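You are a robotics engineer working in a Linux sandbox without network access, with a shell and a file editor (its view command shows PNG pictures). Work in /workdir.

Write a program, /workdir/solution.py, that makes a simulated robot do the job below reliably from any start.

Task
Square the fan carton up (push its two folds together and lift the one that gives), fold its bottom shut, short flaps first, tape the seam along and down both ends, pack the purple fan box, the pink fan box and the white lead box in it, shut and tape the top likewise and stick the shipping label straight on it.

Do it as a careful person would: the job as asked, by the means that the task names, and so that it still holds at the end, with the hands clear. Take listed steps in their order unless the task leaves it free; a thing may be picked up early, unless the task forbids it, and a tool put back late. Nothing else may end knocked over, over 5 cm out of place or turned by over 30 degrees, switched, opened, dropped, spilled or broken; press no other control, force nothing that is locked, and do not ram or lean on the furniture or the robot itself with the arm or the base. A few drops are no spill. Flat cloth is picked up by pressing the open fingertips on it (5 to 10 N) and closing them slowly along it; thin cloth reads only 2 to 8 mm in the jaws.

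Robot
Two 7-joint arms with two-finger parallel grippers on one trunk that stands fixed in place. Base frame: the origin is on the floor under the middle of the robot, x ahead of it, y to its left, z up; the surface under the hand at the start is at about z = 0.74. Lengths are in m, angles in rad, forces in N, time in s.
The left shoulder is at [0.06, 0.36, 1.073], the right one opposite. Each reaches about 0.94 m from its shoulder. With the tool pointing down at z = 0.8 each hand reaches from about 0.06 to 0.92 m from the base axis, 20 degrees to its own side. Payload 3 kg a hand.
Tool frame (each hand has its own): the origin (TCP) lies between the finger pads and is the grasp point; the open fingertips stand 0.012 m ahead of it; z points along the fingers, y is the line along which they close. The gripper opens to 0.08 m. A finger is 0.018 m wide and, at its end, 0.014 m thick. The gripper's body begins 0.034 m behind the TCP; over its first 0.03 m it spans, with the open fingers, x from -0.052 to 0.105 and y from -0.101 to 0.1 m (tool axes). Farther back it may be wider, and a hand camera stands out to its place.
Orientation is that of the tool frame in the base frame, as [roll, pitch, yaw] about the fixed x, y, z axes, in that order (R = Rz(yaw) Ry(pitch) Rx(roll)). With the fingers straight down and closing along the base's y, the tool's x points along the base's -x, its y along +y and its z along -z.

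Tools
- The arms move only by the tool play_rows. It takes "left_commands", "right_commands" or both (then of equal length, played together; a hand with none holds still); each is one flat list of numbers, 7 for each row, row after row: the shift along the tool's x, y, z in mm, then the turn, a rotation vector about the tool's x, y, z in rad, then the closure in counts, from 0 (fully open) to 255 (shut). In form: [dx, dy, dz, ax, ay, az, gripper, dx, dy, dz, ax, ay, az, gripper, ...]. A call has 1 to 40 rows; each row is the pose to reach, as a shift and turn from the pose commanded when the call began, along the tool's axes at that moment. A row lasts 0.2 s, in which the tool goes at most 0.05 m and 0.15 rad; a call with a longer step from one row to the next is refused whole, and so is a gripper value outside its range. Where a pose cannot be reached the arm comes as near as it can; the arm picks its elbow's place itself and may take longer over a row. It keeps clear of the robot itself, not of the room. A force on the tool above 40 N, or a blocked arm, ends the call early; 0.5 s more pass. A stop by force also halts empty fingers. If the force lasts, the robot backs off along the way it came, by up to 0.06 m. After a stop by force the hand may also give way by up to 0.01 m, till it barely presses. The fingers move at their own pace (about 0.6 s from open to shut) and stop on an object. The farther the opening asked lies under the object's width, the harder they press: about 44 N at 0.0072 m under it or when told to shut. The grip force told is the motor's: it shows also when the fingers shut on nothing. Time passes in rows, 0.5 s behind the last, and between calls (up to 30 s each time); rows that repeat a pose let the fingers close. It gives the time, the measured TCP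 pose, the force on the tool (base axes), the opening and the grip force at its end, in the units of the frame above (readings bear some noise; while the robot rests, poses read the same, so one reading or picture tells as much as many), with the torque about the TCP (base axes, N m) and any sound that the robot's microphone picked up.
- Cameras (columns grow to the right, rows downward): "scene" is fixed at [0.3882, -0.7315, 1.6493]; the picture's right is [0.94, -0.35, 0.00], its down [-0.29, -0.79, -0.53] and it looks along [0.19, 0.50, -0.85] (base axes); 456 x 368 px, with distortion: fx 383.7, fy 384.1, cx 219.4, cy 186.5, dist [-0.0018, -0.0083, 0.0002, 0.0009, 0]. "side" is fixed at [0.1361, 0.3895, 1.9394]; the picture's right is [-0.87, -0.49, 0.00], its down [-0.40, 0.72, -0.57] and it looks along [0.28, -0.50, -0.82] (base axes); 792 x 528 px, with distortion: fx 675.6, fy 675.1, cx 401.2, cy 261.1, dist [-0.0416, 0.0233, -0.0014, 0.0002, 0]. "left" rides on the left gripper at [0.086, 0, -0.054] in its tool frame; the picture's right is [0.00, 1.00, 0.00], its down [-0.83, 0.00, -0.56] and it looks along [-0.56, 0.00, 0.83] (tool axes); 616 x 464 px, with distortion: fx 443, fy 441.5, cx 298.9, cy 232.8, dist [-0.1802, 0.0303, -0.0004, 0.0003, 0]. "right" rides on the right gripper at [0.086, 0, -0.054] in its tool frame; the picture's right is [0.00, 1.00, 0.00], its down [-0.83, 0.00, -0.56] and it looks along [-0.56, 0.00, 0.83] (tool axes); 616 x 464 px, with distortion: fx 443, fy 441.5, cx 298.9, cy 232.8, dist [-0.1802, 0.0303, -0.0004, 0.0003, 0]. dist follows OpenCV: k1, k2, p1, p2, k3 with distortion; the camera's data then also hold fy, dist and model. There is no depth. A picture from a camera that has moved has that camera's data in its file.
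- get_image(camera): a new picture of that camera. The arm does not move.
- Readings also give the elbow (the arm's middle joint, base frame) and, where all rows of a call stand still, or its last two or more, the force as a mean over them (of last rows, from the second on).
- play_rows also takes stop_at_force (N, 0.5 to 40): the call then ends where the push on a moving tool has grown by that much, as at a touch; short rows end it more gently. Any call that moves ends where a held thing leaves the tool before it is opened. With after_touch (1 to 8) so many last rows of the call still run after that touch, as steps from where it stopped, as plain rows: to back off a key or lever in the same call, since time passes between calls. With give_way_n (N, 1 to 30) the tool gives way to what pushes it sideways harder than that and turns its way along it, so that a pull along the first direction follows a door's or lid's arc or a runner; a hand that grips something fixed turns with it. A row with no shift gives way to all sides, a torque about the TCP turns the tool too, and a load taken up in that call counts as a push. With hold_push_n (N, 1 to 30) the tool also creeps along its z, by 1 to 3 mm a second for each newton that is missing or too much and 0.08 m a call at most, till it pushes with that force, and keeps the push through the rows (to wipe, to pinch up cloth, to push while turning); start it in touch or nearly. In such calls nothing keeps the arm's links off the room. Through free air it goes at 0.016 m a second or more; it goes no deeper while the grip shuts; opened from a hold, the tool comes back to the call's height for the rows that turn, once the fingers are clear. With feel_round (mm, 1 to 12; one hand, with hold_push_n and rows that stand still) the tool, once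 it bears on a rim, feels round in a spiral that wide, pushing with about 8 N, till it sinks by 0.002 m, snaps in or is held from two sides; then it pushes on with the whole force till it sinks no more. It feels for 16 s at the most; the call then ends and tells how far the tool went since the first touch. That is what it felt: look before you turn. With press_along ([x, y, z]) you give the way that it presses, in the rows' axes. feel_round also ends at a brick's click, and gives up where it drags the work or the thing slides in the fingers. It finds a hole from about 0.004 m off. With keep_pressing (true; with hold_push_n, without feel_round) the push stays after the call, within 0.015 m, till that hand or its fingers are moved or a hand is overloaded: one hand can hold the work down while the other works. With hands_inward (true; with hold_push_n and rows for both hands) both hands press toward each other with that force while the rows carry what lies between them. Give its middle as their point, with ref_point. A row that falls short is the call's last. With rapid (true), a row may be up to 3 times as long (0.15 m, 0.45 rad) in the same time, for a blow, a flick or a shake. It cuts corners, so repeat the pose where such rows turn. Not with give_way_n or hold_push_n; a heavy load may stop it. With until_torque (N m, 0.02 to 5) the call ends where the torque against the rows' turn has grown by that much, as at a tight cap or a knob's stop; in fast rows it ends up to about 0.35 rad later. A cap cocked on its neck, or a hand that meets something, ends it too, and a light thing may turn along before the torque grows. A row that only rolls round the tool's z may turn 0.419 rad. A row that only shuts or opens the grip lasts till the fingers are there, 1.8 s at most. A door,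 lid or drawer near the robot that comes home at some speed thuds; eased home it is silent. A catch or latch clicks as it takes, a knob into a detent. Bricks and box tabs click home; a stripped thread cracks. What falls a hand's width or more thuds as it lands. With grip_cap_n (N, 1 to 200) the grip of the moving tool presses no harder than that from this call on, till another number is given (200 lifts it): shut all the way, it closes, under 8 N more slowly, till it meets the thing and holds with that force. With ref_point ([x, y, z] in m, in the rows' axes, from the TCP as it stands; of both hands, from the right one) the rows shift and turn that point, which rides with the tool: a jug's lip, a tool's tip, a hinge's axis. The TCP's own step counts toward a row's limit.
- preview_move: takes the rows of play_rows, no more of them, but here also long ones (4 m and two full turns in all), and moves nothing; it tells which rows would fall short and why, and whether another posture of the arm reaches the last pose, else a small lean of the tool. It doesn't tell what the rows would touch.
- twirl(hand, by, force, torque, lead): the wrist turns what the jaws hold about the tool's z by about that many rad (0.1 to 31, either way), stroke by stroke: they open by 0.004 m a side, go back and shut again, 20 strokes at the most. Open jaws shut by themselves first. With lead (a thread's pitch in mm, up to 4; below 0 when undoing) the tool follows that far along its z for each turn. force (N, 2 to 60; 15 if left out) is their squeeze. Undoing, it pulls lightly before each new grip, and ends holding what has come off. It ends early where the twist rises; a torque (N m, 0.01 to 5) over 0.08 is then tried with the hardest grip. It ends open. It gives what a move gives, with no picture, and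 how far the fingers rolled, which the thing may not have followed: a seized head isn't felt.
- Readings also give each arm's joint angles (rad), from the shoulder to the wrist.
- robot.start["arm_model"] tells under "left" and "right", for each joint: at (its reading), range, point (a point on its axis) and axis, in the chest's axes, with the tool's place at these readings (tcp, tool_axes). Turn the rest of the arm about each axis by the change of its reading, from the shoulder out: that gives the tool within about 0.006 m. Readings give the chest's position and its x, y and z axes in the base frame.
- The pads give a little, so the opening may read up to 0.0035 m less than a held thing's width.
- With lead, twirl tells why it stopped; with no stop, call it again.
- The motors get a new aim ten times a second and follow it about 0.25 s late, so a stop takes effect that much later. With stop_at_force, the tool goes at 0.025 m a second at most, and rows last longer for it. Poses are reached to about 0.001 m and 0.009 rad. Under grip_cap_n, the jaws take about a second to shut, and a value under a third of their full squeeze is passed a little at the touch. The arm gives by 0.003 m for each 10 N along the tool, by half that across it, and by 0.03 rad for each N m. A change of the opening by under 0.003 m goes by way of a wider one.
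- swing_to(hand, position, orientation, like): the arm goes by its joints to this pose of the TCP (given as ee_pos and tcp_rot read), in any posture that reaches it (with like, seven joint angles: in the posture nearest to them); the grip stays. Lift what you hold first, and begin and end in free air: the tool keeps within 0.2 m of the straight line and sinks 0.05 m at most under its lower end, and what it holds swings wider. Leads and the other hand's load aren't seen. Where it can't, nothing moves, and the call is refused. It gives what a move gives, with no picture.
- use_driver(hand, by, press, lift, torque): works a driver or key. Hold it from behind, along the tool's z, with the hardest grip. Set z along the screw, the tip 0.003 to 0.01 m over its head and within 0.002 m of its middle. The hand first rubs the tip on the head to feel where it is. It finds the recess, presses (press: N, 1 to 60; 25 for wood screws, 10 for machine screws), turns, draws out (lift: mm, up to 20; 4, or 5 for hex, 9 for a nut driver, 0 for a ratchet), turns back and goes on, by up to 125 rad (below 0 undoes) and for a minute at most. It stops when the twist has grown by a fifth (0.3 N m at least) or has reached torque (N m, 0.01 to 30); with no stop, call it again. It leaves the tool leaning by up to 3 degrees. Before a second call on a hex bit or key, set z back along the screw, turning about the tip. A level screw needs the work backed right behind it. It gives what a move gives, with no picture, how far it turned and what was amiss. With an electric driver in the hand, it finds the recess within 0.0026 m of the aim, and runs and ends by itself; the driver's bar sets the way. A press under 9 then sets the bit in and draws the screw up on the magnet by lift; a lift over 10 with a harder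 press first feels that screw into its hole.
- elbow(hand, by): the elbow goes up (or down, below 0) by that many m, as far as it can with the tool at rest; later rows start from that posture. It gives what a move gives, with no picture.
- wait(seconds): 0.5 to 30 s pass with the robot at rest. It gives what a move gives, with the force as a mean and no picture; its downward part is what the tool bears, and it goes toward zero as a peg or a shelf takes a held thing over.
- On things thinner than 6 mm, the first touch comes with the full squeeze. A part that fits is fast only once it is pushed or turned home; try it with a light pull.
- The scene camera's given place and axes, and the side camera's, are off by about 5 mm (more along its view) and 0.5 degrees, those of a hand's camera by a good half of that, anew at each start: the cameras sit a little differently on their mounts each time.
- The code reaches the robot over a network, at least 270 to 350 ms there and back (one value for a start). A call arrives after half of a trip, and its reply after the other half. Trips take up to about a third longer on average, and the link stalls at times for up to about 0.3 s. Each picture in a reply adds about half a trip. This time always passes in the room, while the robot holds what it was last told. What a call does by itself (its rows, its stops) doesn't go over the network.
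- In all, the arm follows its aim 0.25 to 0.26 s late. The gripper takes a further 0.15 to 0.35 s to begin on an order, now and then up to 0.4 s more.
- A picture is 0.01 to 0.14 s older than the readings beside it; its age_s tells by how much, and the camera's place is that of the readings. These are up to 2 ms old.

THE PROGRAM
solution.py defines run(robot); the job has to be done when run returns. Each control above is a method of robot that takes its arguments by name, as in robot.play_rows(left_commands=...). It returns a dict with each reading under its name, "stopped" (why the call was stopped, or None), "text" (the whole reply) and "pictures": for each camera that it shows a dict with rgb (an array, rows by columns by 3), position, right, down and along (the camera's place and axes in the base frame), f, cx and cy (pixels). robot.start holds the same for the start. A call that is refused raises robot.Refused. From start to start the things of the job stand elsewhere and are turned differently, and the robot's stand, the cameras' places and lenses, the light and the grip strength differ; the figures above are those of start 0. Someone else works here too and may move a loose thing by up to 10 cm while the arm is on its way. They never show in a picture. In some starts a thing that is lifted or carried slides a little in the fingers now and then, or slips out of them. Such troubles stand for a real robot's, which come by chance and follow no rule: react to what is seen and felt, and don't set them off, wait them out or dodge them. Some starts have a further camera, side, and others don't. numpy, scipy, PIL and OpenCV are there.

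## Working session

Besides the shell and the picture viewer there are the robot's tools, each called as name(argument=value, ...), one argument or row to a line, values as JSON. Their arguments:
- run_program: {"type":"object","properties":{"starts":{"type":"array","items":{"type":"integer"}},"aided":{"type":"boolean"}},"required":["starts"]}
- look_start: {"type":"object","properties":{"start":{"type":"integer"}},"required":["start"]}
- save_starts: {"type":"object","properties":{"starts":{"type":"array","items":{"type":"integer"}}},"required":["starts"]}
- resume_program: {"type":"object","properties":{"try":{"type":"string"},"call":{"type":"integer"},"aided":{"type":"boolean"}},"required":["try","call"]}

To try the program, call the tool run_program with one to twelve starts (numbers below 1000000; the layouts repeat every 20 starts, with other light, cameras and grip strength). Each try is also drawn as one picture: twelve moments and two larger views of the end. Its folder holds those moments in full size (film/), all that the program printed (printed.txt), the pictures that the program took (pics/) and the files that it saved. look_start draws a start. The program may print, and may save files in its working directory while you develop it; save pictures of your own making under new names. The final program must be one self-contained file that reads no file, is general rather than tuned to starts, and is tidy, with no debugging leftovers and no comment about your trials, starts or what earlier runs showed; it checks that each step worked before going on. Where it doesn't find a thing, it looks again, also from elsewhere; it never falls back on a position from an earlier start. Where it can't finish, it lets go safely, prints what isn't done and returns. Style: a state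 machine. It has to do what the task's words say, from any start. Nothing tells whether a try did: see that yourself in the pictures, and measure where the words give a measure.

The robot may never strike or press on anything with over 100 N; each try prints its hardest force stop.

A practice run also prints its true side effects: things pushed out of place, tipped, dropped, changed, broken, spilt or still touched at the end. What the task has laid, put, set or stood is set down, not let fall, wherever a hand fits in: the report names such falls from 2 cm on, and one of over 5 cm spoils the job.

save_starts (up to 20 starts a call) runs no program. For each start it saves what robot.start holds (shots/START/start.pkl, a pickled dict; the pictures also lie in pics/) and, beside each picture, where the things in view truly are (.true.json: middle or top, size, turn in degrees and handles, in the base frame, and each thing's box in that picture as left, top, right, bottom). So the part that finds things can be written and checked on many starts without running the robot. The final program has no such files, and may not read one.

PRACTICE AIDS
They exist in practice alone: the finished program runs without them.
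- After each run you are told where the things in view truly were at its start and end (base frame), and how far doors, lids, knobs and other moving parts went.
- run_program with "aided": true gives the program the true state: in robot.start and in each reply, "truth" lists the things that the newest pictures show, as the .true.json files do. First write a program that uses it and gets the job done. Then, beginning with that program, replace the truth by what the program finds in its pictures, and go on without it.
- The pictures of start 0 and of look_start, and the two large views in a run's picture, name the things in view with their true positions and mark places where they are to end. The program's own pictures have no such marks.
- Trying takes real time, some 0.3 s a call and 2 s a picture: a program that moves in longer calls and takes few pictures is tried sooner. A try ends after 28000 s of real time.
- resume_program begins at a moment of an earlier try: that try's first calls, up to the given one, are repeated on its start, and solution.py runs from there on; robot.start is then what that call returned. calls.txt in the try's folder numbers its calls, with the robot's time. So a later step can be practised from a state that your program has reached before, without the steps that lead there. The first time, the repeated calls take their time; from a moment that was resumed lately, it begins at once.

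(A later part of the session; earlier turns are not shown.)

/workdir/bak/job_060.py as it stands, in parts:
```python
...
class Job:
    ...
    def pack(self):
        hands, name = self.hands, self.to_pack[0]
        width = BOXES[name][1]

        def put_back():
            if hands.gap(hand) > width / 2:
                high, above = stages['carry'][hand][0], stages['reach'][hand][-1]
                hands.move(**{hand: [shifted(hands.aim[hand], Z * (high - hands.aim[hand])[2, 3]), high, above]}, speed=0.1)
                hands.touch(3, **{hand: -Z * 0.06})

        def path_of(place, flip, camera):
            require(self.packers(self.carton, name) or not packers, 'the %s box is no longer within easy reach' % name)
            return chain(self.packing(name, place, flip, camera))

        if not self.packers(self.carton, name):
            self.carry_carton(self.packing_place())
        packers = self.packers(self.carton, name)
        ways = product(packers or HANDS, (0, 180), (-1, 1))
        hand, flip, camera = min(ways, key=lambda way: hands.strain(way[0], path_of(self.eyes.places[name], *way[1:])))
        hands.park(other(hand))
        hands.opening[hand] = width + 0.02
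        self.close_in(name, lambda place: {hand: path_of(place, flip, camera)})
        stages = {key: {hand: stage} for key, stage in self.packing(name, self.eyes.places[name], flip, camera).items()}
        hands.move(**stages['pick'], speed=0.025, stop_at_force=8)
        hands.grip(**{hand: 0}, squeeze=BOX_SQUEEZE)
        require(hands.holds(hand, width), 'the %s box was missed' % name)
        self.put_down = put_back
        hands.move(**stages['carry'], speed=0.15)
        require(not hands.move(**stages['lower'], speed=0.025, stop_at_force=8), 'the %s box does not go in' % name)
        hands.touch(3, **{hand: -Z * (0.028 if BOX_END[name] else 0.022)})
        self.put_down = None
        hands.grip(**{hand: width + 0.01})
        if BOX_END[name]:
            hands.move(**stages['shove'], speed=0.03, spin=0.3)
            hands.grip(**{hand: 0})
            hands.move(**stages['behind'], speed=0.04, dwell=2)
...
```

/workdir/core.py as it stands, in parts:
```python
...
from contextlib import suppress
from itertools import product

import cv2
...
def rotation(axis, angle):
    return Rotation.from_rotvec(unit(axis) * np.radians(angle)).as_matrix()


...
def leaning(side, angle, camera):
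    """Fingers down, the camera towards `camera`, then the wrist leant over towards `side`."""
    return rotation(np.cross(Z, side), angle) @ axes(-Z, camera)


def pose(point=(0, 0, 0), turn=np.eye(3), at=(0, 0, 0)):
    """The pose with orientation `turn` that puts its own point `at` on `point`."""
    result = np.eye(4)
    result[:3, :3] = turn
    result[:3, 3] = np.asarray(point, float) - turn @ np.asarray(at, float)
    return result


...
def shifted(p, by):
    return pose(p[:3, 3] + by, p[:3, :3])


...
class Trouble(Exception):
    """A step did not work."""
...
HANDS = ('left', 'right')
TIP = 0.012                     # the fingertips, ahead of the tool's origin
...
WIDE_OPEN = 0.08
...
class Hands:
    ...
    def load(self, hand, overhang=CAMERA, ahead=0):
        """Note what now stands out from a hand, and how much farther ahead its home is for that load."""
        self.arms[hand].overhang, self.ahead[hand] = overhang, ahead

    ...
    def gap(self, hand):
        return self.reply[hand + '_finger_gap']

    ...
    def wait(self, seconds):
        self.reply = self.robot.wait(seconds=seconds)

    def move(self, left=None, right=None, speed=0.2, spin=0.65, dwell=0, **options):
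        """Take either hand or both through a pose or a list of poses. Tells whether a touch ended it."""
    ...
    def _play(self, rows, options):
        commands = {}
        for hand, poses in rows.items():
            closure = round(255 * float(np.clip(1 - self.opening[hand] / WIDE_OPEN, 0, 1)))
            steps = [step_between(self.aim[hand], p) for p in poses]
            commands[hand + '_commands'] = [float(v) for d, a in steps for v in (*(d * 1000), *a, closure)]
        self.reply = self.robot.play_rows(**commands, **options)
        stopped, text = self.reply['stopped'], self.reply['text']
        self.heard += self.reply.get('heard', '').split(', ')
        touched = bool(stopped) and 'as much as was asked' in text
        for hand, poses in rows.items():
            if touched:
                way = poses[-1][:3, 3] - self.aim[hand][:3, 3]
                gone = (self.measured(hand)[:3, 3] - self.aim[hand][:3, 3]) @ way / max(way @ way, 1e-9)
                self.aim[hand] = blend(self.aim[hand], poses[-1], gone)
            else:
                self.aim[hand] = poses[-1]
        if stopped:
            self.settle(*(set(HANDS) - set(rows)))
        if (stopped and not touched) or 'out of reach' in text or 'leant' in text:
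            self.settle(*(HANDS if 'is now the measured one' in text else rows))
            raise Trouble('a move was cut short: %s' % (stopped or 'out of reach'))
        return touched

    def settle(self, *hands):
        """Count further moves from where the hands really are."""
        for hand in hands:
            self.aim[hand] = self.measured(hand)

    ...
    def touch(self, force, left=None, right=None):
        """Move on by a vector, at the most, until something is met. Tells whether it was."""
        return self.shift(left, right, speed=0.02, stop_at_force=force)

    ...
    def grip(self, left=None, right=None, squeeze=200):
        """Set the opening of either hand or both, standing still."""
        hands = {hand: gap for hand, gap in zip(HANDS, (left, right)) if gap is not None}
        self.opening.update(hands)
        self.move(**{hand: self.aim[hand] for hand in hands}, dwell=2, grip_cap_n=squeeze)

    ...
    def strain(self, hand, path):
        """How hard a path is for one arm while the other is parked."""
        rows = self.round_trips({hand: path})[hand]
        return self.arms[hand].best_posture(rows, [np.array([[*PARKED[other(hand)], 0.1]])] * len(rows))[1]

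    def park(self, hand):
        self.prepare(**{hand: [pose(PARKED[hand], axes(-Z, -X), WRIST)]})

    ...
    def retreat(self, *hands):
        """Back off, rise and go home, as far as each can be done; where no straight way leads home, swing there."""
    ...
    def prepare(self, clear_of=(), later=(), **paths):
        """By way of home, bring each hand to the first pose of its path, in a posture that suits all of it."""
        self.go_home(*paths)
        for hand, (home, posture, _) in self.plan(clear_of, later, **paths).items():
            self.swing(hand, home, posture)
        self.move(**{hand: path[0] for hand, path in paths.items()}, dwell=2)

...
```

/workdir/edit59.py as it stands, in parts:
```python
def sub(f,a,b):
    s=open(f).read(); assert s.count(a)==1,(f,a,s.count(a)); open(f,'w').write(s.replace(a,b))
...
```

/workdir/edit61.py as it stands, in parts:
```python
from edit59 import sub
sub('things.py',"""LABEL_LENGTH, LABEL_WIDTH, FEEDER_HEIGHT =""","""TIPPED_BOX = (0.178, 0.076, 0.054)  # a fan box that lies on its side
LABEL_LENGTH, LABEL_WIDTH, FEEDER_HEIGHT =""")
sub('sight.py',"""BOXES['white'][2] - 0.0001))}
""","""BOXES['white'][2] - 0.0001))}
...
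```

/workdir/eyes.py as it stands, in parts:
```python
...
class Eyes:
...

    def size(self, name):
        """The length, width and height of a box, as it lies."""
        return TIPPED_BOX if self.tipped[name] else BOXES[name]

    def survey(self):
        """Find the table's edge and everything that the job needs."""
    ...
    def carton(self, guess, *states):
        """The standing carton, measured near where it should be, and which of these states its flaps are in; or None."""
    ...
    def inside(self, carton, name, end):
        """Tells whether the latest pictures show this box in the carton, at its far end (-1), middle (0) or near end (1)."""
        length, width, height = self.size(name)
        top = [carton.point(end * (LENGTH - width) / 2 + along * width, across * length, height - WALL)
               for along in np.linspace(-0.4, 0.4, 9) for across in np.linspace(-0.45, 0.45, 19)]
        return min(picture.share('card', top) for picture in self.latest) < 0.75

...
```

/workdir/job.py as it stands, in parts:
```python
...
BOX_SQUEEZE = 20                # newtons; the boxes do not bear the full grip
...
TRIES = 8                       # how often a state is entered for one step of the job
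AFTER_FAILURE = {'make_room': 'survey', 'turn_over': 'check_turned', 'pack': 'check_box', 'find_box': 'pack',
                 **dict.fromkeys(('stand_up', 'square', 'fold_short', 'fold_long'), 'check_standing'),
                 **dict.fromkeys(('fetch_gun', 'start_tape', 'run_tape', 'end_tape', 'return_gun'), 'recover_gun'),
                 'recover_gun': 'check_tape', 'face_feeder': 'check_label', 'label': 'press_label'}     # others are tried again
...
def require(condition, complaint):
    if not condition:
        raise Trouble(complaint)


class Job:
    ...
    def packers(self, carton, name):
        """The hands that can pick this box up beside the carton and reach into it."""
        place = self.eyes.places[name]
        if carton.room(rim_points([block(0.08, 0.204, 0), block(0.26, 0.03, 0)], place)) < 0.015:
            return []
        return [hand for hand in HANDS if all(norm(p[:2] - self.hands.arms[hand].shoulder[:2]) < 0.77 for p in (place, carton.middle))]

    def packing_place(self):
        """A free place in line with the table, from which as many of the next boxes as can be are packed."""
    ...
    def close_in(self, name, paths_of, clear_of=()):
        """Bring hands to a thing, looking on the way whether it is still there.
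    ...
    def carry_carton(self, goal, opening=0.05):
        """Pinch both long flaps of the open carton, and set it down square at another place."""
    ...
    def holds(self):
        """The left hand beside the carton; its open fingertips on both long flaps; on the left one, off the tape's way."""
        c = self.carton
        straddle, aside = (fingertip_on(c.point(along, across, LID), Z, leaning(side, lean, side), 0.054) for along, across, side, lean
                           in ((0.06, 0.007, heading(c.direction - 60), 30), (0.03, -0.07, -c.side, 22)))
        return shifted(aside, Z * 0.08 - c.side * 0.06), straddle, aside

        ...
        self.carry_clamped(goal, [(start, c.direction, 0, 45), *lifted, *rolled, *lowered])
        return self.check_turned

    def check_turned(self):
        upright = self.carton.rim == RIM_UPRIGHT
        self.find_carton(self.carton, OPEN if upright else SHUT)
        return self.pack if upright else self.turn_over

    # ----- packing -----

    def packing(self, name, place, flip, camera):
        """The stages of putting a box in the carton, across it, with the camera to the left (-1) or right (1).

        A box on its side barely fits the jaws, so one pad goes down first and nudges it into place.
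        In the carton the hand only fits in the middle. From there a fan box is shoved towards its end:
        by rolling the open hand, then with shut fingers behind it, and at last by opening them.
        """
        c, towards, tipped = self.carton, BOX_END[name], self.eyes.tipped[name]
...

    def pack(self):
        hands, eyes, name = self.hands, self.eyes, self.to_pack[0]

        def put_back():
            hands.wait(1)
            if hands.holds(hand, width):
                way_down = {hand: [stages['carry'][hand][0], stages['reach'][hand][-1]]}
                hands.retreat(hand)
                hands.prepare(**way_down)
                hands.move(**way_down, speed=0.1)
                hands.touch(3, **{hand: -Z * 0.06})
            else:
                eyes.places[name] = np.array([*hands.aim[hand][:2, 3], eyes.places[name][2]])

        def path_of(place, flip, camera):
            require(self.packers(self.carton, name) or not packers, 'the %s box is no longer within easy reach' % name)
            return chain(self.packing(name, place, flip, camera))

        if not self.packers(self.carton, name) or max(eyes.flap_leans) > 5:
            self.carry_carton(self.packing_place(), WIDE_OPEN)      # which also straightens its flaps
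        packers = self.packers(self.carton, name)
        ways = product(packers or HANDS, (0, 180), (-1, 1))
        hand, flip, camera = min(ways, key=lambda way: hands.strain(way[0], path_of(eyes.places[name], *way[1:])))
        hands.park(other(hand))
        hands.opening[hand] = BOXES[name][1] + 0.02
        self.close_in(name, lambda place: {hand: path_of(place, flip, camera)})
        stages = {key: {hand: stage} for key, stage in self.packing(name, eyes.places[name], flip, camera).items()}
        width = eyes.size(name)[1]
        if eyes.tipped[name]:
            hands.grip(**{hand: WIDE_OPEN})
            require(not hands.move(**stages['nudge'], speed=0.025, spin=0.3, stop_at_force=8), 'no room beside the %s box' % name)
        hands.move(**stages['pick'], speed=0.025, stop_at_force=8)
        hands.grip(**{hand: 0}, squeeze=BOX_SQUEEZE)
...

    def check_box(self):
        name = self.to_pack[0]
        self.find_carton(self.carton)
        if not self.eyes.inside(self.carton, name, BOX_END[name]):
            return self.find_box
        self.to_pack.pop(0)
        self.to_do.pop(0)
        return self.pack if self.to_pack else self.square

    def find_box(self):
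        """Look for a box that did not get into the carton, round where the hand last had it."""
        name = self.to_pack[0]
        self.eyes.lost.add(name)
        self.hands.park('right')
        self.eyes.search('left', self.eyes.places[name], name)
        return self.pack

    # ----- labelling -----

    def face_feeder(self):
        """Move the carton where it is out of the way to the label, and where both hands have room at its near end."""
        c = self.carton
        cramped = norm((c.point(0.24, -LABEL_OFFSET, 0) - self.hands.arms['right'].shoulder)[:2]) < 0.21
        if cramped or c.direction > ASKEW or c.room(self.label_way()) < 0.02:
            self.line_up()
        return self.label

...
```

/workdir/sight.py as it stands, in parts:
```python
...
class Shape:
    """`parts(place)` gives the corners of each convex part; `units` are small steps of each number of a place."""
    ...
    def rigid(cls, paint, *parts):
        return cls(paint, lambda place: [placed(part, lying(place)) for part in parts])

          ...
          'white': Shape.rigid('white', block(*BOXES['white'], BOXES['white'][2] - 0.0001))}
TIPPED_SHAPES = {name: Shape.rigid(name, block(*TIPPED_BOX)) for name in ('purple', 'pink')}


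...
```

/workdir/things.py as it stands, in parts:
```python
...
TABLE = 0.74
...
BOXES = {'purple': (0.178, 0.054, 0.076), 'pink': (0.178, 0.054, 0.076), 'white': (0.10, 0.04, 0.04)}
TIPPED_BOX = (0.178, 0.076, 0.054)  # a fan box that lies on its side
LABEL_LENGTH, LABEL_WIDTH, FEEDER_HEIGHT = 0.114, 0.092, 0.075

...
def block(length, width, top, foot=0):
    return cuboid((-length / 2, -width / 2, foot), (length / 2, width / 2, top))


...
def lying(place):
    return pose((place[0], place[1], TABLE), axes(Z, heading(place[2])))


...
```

View /workdir/v/a.jpg

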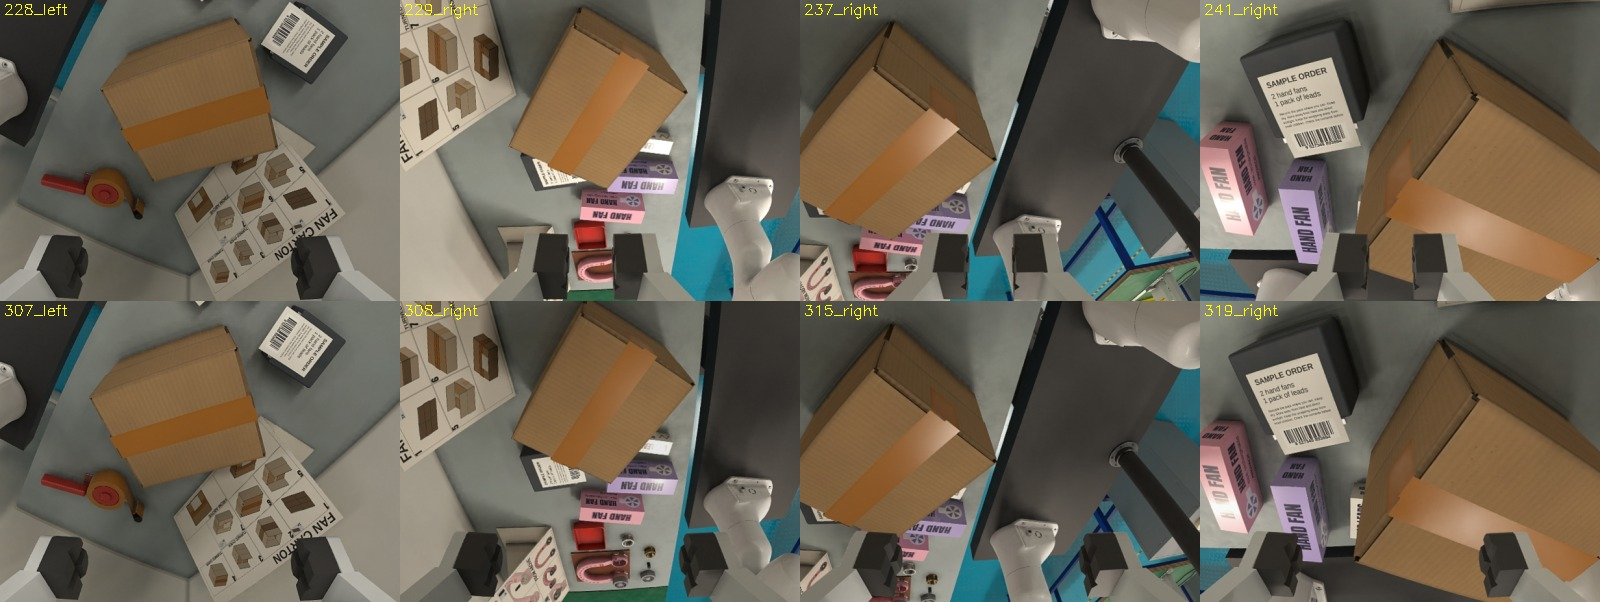

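```bash
cd /workdir && export OMP_NUM_THREADS=1 OPENBLAS_NUM_THREADS=1 && cat > edit63.py <<'EOF'
from edit59 import sub
new,old=open('job.py').read(),open('bak/job_060.py').read()
a,b='    # ----- packing -----\n','    def check_box(self):'
open('job.py','w').write(new[:new.index(a)]+old[old.index(a):old.index(b)]+new[new.index(b):])
sub('core.py',"from itertools import product\n","from functools import partial\nfrom itertools import product\n")
sub('core.py',"""        if (stopped and not touched) or 'out of reach' in text or 'leant' in text:
            self.settle(*(HANDS if 'is now the measured one' in text else rows))
            raise Trouble('a move was cut short: %s' % (stopped or 'out of reach'))
""","""        warnings = [words for words in ('out of reach', 'leant on') if words in text]
        if (stopped and not touched) or warnings:
            self.settle(*(HANDS if 'is now the measured one' in text else rows))
            raise Trouble('a move went wrong: %s' % (stopped or warnings[0]))
""")
sub('things.py',"TIPPED_BOX = (0.178, 0.076, 0.054)  # a fan box that lies on its side\n","")
sub('sight.py',"""TIPPED_SHAPES = {name: Shape.rigid(name, block(*TIPPED_BOX)) for name in ('purple', 'pink')}
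""","""TIPPED_SHAPES = {name: Shape.rigid(name, block(length, height, width))      # of the boxes that look different on their sides
                 for name, (length, width, height) in BOXES.items() if width != height}
""")
sub('eyes.py',"""
    def size(self, name):
        \"\"\"The length, width and height of a box, as it lies.\"\"\"
        return TIPPED_BOX if self.tipped[name] else BOXES[name]
""","")
sub('eyes.py',"self.size(name)","BOXES[name]")
sub('job.py',"""        hands, name = self.hands, self.to_pack[0]
        width = BOXES[name][1]

        def put_back():
            if hands.gap(hand) > width / 2:
                high, above = stages['carry'][hand][0], stages['reach'][hand][-1]
                hands.move(**{hand: [shifted(hands.aim[hand], Z * (high - hands.aim[hand])[2, 3]), high, above]}, speed=0.1)
                hands.touch(3, **{hand: -Z * 0.06})
""","""        hands, eyes, name = self.hands, self.eyes, self.to_pack[0]
        width = BOXES[name][1]
""")
sub('job.py',"""        if not self.packers(self.carton, name):
            self.carry_carton(self.packing_place())
""","""        if not self.packers(self.carton, name) or max(eyes.flap_leans) > 5:
            self.carry_carton(self.packing_place(), WIDE_OPEN)      # which also straightens its flaps
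        if eyes.tipped[name]:
            return self.right_box
""")
sub('job.py',"path_of(self.eyes.places[name], *way[1:])","path_of(eyes.places[name], *way[1:])")
sub('job.py',"""        stages = {key: {hand: stage} for key, stage in self.packing(name, self.eyes.places[name], flip, camera).items()}
        hands.move(**stages['pick'], speed=0.025, stop_at_force=8)
        hands.grip(**{hand: 0}, squeeze=BOX_SQUEEZE)
        require(hands.holds(hand, width), 'the %s box was missed' % name)
        self.put_down = put_back
""","""        require(not eyes.tipped[name], 'the %s box lies on its side' % name)
        stages = {key: {hand: stage} for key, stage in self.packing(name, eyes.places[name], flip, camera).items()}
        self.take_box(hand, *stages['pick'][hand], width)
""")
sub('job.py',"""    def pack(self):
""","""    def take_box(self, hand, grip, width, on_table=None):
        \"\"\"Grip the next box in this pose; `on_table` is the pose for setting it down, if that is another.\"\"\"
        self.hands.move(**{hand: grip}, speed=0.025, stop_at_force=8)
        self.hands.grip(**{hand: 0}, squeeze=BOX_SQUEEZE)
        require(self.hands.holds(hand, width), 'the %s box was missed' % self.to_pack[0])
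        self.put_down = partial(self.lower_box, hand, grip if on_table is None else on_table, width)

    def lower_box(self, hand, grip, width):
        \"\"\"Set the box down on the table; or, if it has slipped out, note where the hand last had it.\"\"\"
        hands, way_down = self.hands, {hand: [shifted(grip, Z * up) for up in (0.23, 0.04)]}
        hands.wait(1)
        if hands.holds(hand, width):
            hands.retreat(hand)
            hands.prepare(**way_down)
            hands.move(**way_down, speed=0.1)
            hands.touch(3, **{hand: -Z * 0.05})
        else:
            self.eyes.places[self.to_pack[0]][:2] = hands.aim[hand][:2, 3]

    def pack(self):
""")
sub('job.py',"""    # ----- labelling -----
""","""    def right_box(self):
        \"\"\"Stand a fan box up again: the left hand holds it aslant in the air, and the right one takes it by its top.\"\"\"
        hands, eyes, name = self.hands, self.eyes, self.to_pack[0]
        _, width, height = BOXES[name]
        give = pose((0.025, 0, width / 2 - 0.016), leaning(X, 10, -X), (0, 0, TIP))     # from the middle of the lying box,
        take = pose((-0.025, 0, height / 2 - 0.022), leaning(-X, 10, -X), (0, 0, TIP))  # and of the standing one
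        meeting = (max(eyes.edge + 0.12, 0.44), max(self.carton.middle[1] + 0.24, 0), TABLE + 0.3)
        given, taken = pose(meeting, rotation(X, -45)) @ give, pose(meeting, rotation(X, 45)) @ take

        def lifting(place, flip):
            \"\"\"The box barely fits the jaws, so one pad goes down first and nudges it into place.\"\"\"
            pick, pad = lying(place + Z * flip) @ pose((0, 0.005, width / 2)) @ give, np.array([0, -WIDE_OPEN / 2, TIP])
            nudge = [pick @ pose(pad - (0, off, up), rotation(X, -roll), pad)
                     for off, up, roll in ((0.011, 0.025, 9), (0.011, 0.009, 9), (0, 0.009, 9), (0, 0.009, 0))]
            return [pick @ pose((0.07, 0, -0.25)), shifted(pick, Z * 0.055), *nudge, pick, shifted(pick, Z * 0.25), given]

        flip = min((0, 180), key=lambda flip: hands.strain('left', lifting(eyes.places[name], flip)))
        hands.opening.update(left=WIDE_OPEN, right=width + 0.02)
        hands.park('right')
        *nudge, pick, lifted, _ = self.close_in(name, lambda place: {'left': lifting(place, flip)})['left'][2:]
        require(eyes.tipped[name], 'the %s box does not lie on its side' % name)
        stood = min((lying(eyes.places[name] + Z * turn) @ pose(Z * height / 2) @ take for turn in (0, 180)),
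                    key=lambda grip: hands.strain('right', [grip]))
        require(not hands.move(left=nudge, speed=0.025, spin=0.3, stop_at_force=8), 'no room beside the %s box' % name)
        self.take_box('left', pick, height)
        hands.move(left=[lifted, given], speed=0.12)
        hands.prepare(right=[taken @ pose(-Z * 0.06), taken])
        self.take_box('right', taken, width, stood)
        hands.grip(left=WIDE_OPEN)
        hands.move(left=given @ pose(-Z * 0.06), speed=0.04)
        hands.park('left')
        self.put_down()
        self.put_down = None
        hands.grip(right=width + 0.02)
        hands.retreat('right')
        return self.find_box

    # ----- labelling -----
""")
sub('job.py',"""'pack': 'check_box', 'find_box': 'pack',
""","""'find_box': 'pack',
                 **dict.fromkeys(('pack', 'right_box'), 'check_box'),
""")
EOF
python3 edit63.py; python3 - <<'EOF'
from trace import load
import cv2,numpy as np,re
d,L=load('063_start463'); print([l for l in L[303][2]['text'].split('\n') if 'leant' in l])
d,L=load('063_start464'); ims=[]
for i in (101,109,220,228,259,267,298,306): ims.append(cv2.resize(L[i][2]['pictures']['right']['rgb'][...,::-1],(360,271)))
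cv2.imwrite('v/a.jpg',np.vstack([np.hstack(ims[0::2]),np.hstack(ims[1::2])]))
EOF
timeout 100 python3 trace.py 063_start464 218 229 m q | cut -c1-170;  timeout 100 python3 trace.py 063_start464 102 109 m q | cut -c1-170
```

```text
['the right forearm leant on something, up to 16 N']
218 move(right=grip, speed=0.06)| L F-0,-0,13 g80 q0.6,0.3,0.3,2.0,-0.9,0.5,1.3 M0.05,0.01,-0.01 R F0,-1,1 g56 q-0.4,0.4,-0.1,2.6,0.2,0.2,-0.9 M-0.01,0.01,0.01 
219 grip(right=0)| L F-0,0,12 g80 q0.6,0.3,0.3,2.0,-0.9,0.5,1.3 M0.07,0.01,0.01 R F-1,-0,0 g22 q-0.4,0.4,-0.1,2.6,0.2,0.2,-0.9 M0.06,0.18,0.00 
221 shift(right=Z * 0.08, speed=0.06)| L F1,0,12 g80 q0.6,0.3,0.3,2.0,-0.9,0.5,1.3 M0.08,-0.02,0.05 R F0,1,-4 g22 q-0.3,0.1,-0.2,2.6,0.1,0.4,-0.8 M-0.13,0.21,0.01 
222 go_home('right')| L F-0,-0,12 g80 q0.6,0.3,0.3,2.0,-0.9,0.5,1.3 M0.06,-0.03,-0.03 R F-1,0,-4 g22 q-0.2,-0.3,-0.1,2.2,-0.0,1.3,-0.4 M-0.13,0.26,-0.02 
223 move(right=path[0], speed=0.1, spi| L F0,0,12 g80 q0.6,0.3,0.3,2.0,-0.9,0.5,1.3 M0.09,-0.01,0.01 R F0,1,-4 g22 q-0.2,-0.3,-0.1,2.1,1.4,2.1,1.0 M-0.09,0.13,0.03 
224 prepare(right=path)| L F-0,-0,12 g80 q0.6,0.3,0.3,2.0,-0.9,0.5,1.3 M0.09,-0.02,0.01 R F1,-1,-3 g22 q-0.2,-0.3,-0.1,2.1,1.4,2.1,1.0 M-0.11,0.12,0.02 
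225 swing prepare(right=path)| L F-1,1,14 g80 q0.6,0.3,0.3,2.0,-0.9,0.5,1.3 M0.09,0.00,-0.06 R F-0,0,-5 g22 q0.0,-0.3,-0.3,2.1,1.4,2.0,1.1 M-0.10,0.11,0.01 
226 prepare(right=path)| L F-0,1,13 g80 q0.6,0.3,0.3,2.0,-0.9,0.5,1.3 M0.09,0.02,0.02 R F0,-1,-4 g22 q0.0,-0.3,-0.3,2.1,1.4,2.0,1.1 M-0.10,0.12,0.00 
227 move(right=path[1], dwell=2)| L F-2,1,13 g80 q0.6,0.3,0.3,2.0,-0.9,0.5,1.3 M0.12,-0.01,-0.03 R F0,0,-4 g22 q0.2,0.5,-0.1,1.6,1.4,2.0,0.8 M-0.08,0.08,0.00 
229 shift(right=np.clip(force('right')| L F-1,-1,12 g80 q0.6,0.3,0.3,2.0,-0.9,0.5,1.3 M0.09,-0.03,0.02 R F-1,-0,-4 g22 q0.2,0.5,-0.1,1.6,1.4,2.0,0.8 M-0.13,0.07,0.05 
102 shift(right=Z * 0.08, speed=0.06)| L F1,1,13 g80 q0.8,0.3,0.2,2.1,-0.9,0.4,1.3 M0.11,-0.03,0.02 R F0,0,-5 g22 q-0.3,0.1,-0.2,2.6,0.1,0.4,-0.8 M-0.09,0.22,0.01 
103 go_home('right')| L F0,1,13 g80 q0.8,0.3,0.2,2.1,-0.9,0.4,1.3 M0.06,-0.01,0.01 R F-0,0,-4 g22 q-0.2,-0.3,-0.1,2.2,-0.0,1.3,-0.4 M-0.08,0.26,0.00 
104 move(right=path[0], speed=0.1, spi| L F1,0,12 g80 q0.8,0.3,0.2,2.1,-0.9,0.4,1.3 M0.06,-0.01,-0.02 R F0,-1,-6 g22 q-0.2,-0.3,-0.1,2.1,1.4,2.1,1.0 M-0.11,0.14,0.03 
105 prepare(right=path)| L F0,1,12 g80 q0.8,0.3,0.2,2.1,-0.9,0.4,1.3 M0.10,0.00,-0.02 R F-0,0,-4 g22 q-0.2,-0.3,-0.1,2.1,1.4,2.1,1.0 M-0.08,0.13,0.02 
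106 swing prepare(right=path)| L F-1,2,12 g80 q0.8,0.3,0.2,2.1,-0.9,0.4,1.3 M0.09,-0.03,0.01 R F-0,-0,-3 g22 q-0.3,-0.3,-0.0,2.1,1.4,2.1,1.0 M-0.05,0.10,-0.02 
107 prepare(right=path)| L F-1,1,13 g80 q0.8,0.3,0.2,2.1,-0.9,0.4,1.3 M0.10,-0.03,-0.01 R F-1,0,-4 g22 q-0.3,-0.3,-0.0,2.1,1.4,2.1,1.0 M-0.05,0.12,0.01 
108 move(right=path[1], dwell=2)| L F-0,0,14 g80 q0.8,0.3,0.2,2.1,-0.9,0.4,1.3 M0.13,0.00,0.00 R F-0,-0,-4 g22 q-0.0,0.5,0.2,1.5,1.2,2.0,0.8 M-0.10,0.09,-0.02 
```

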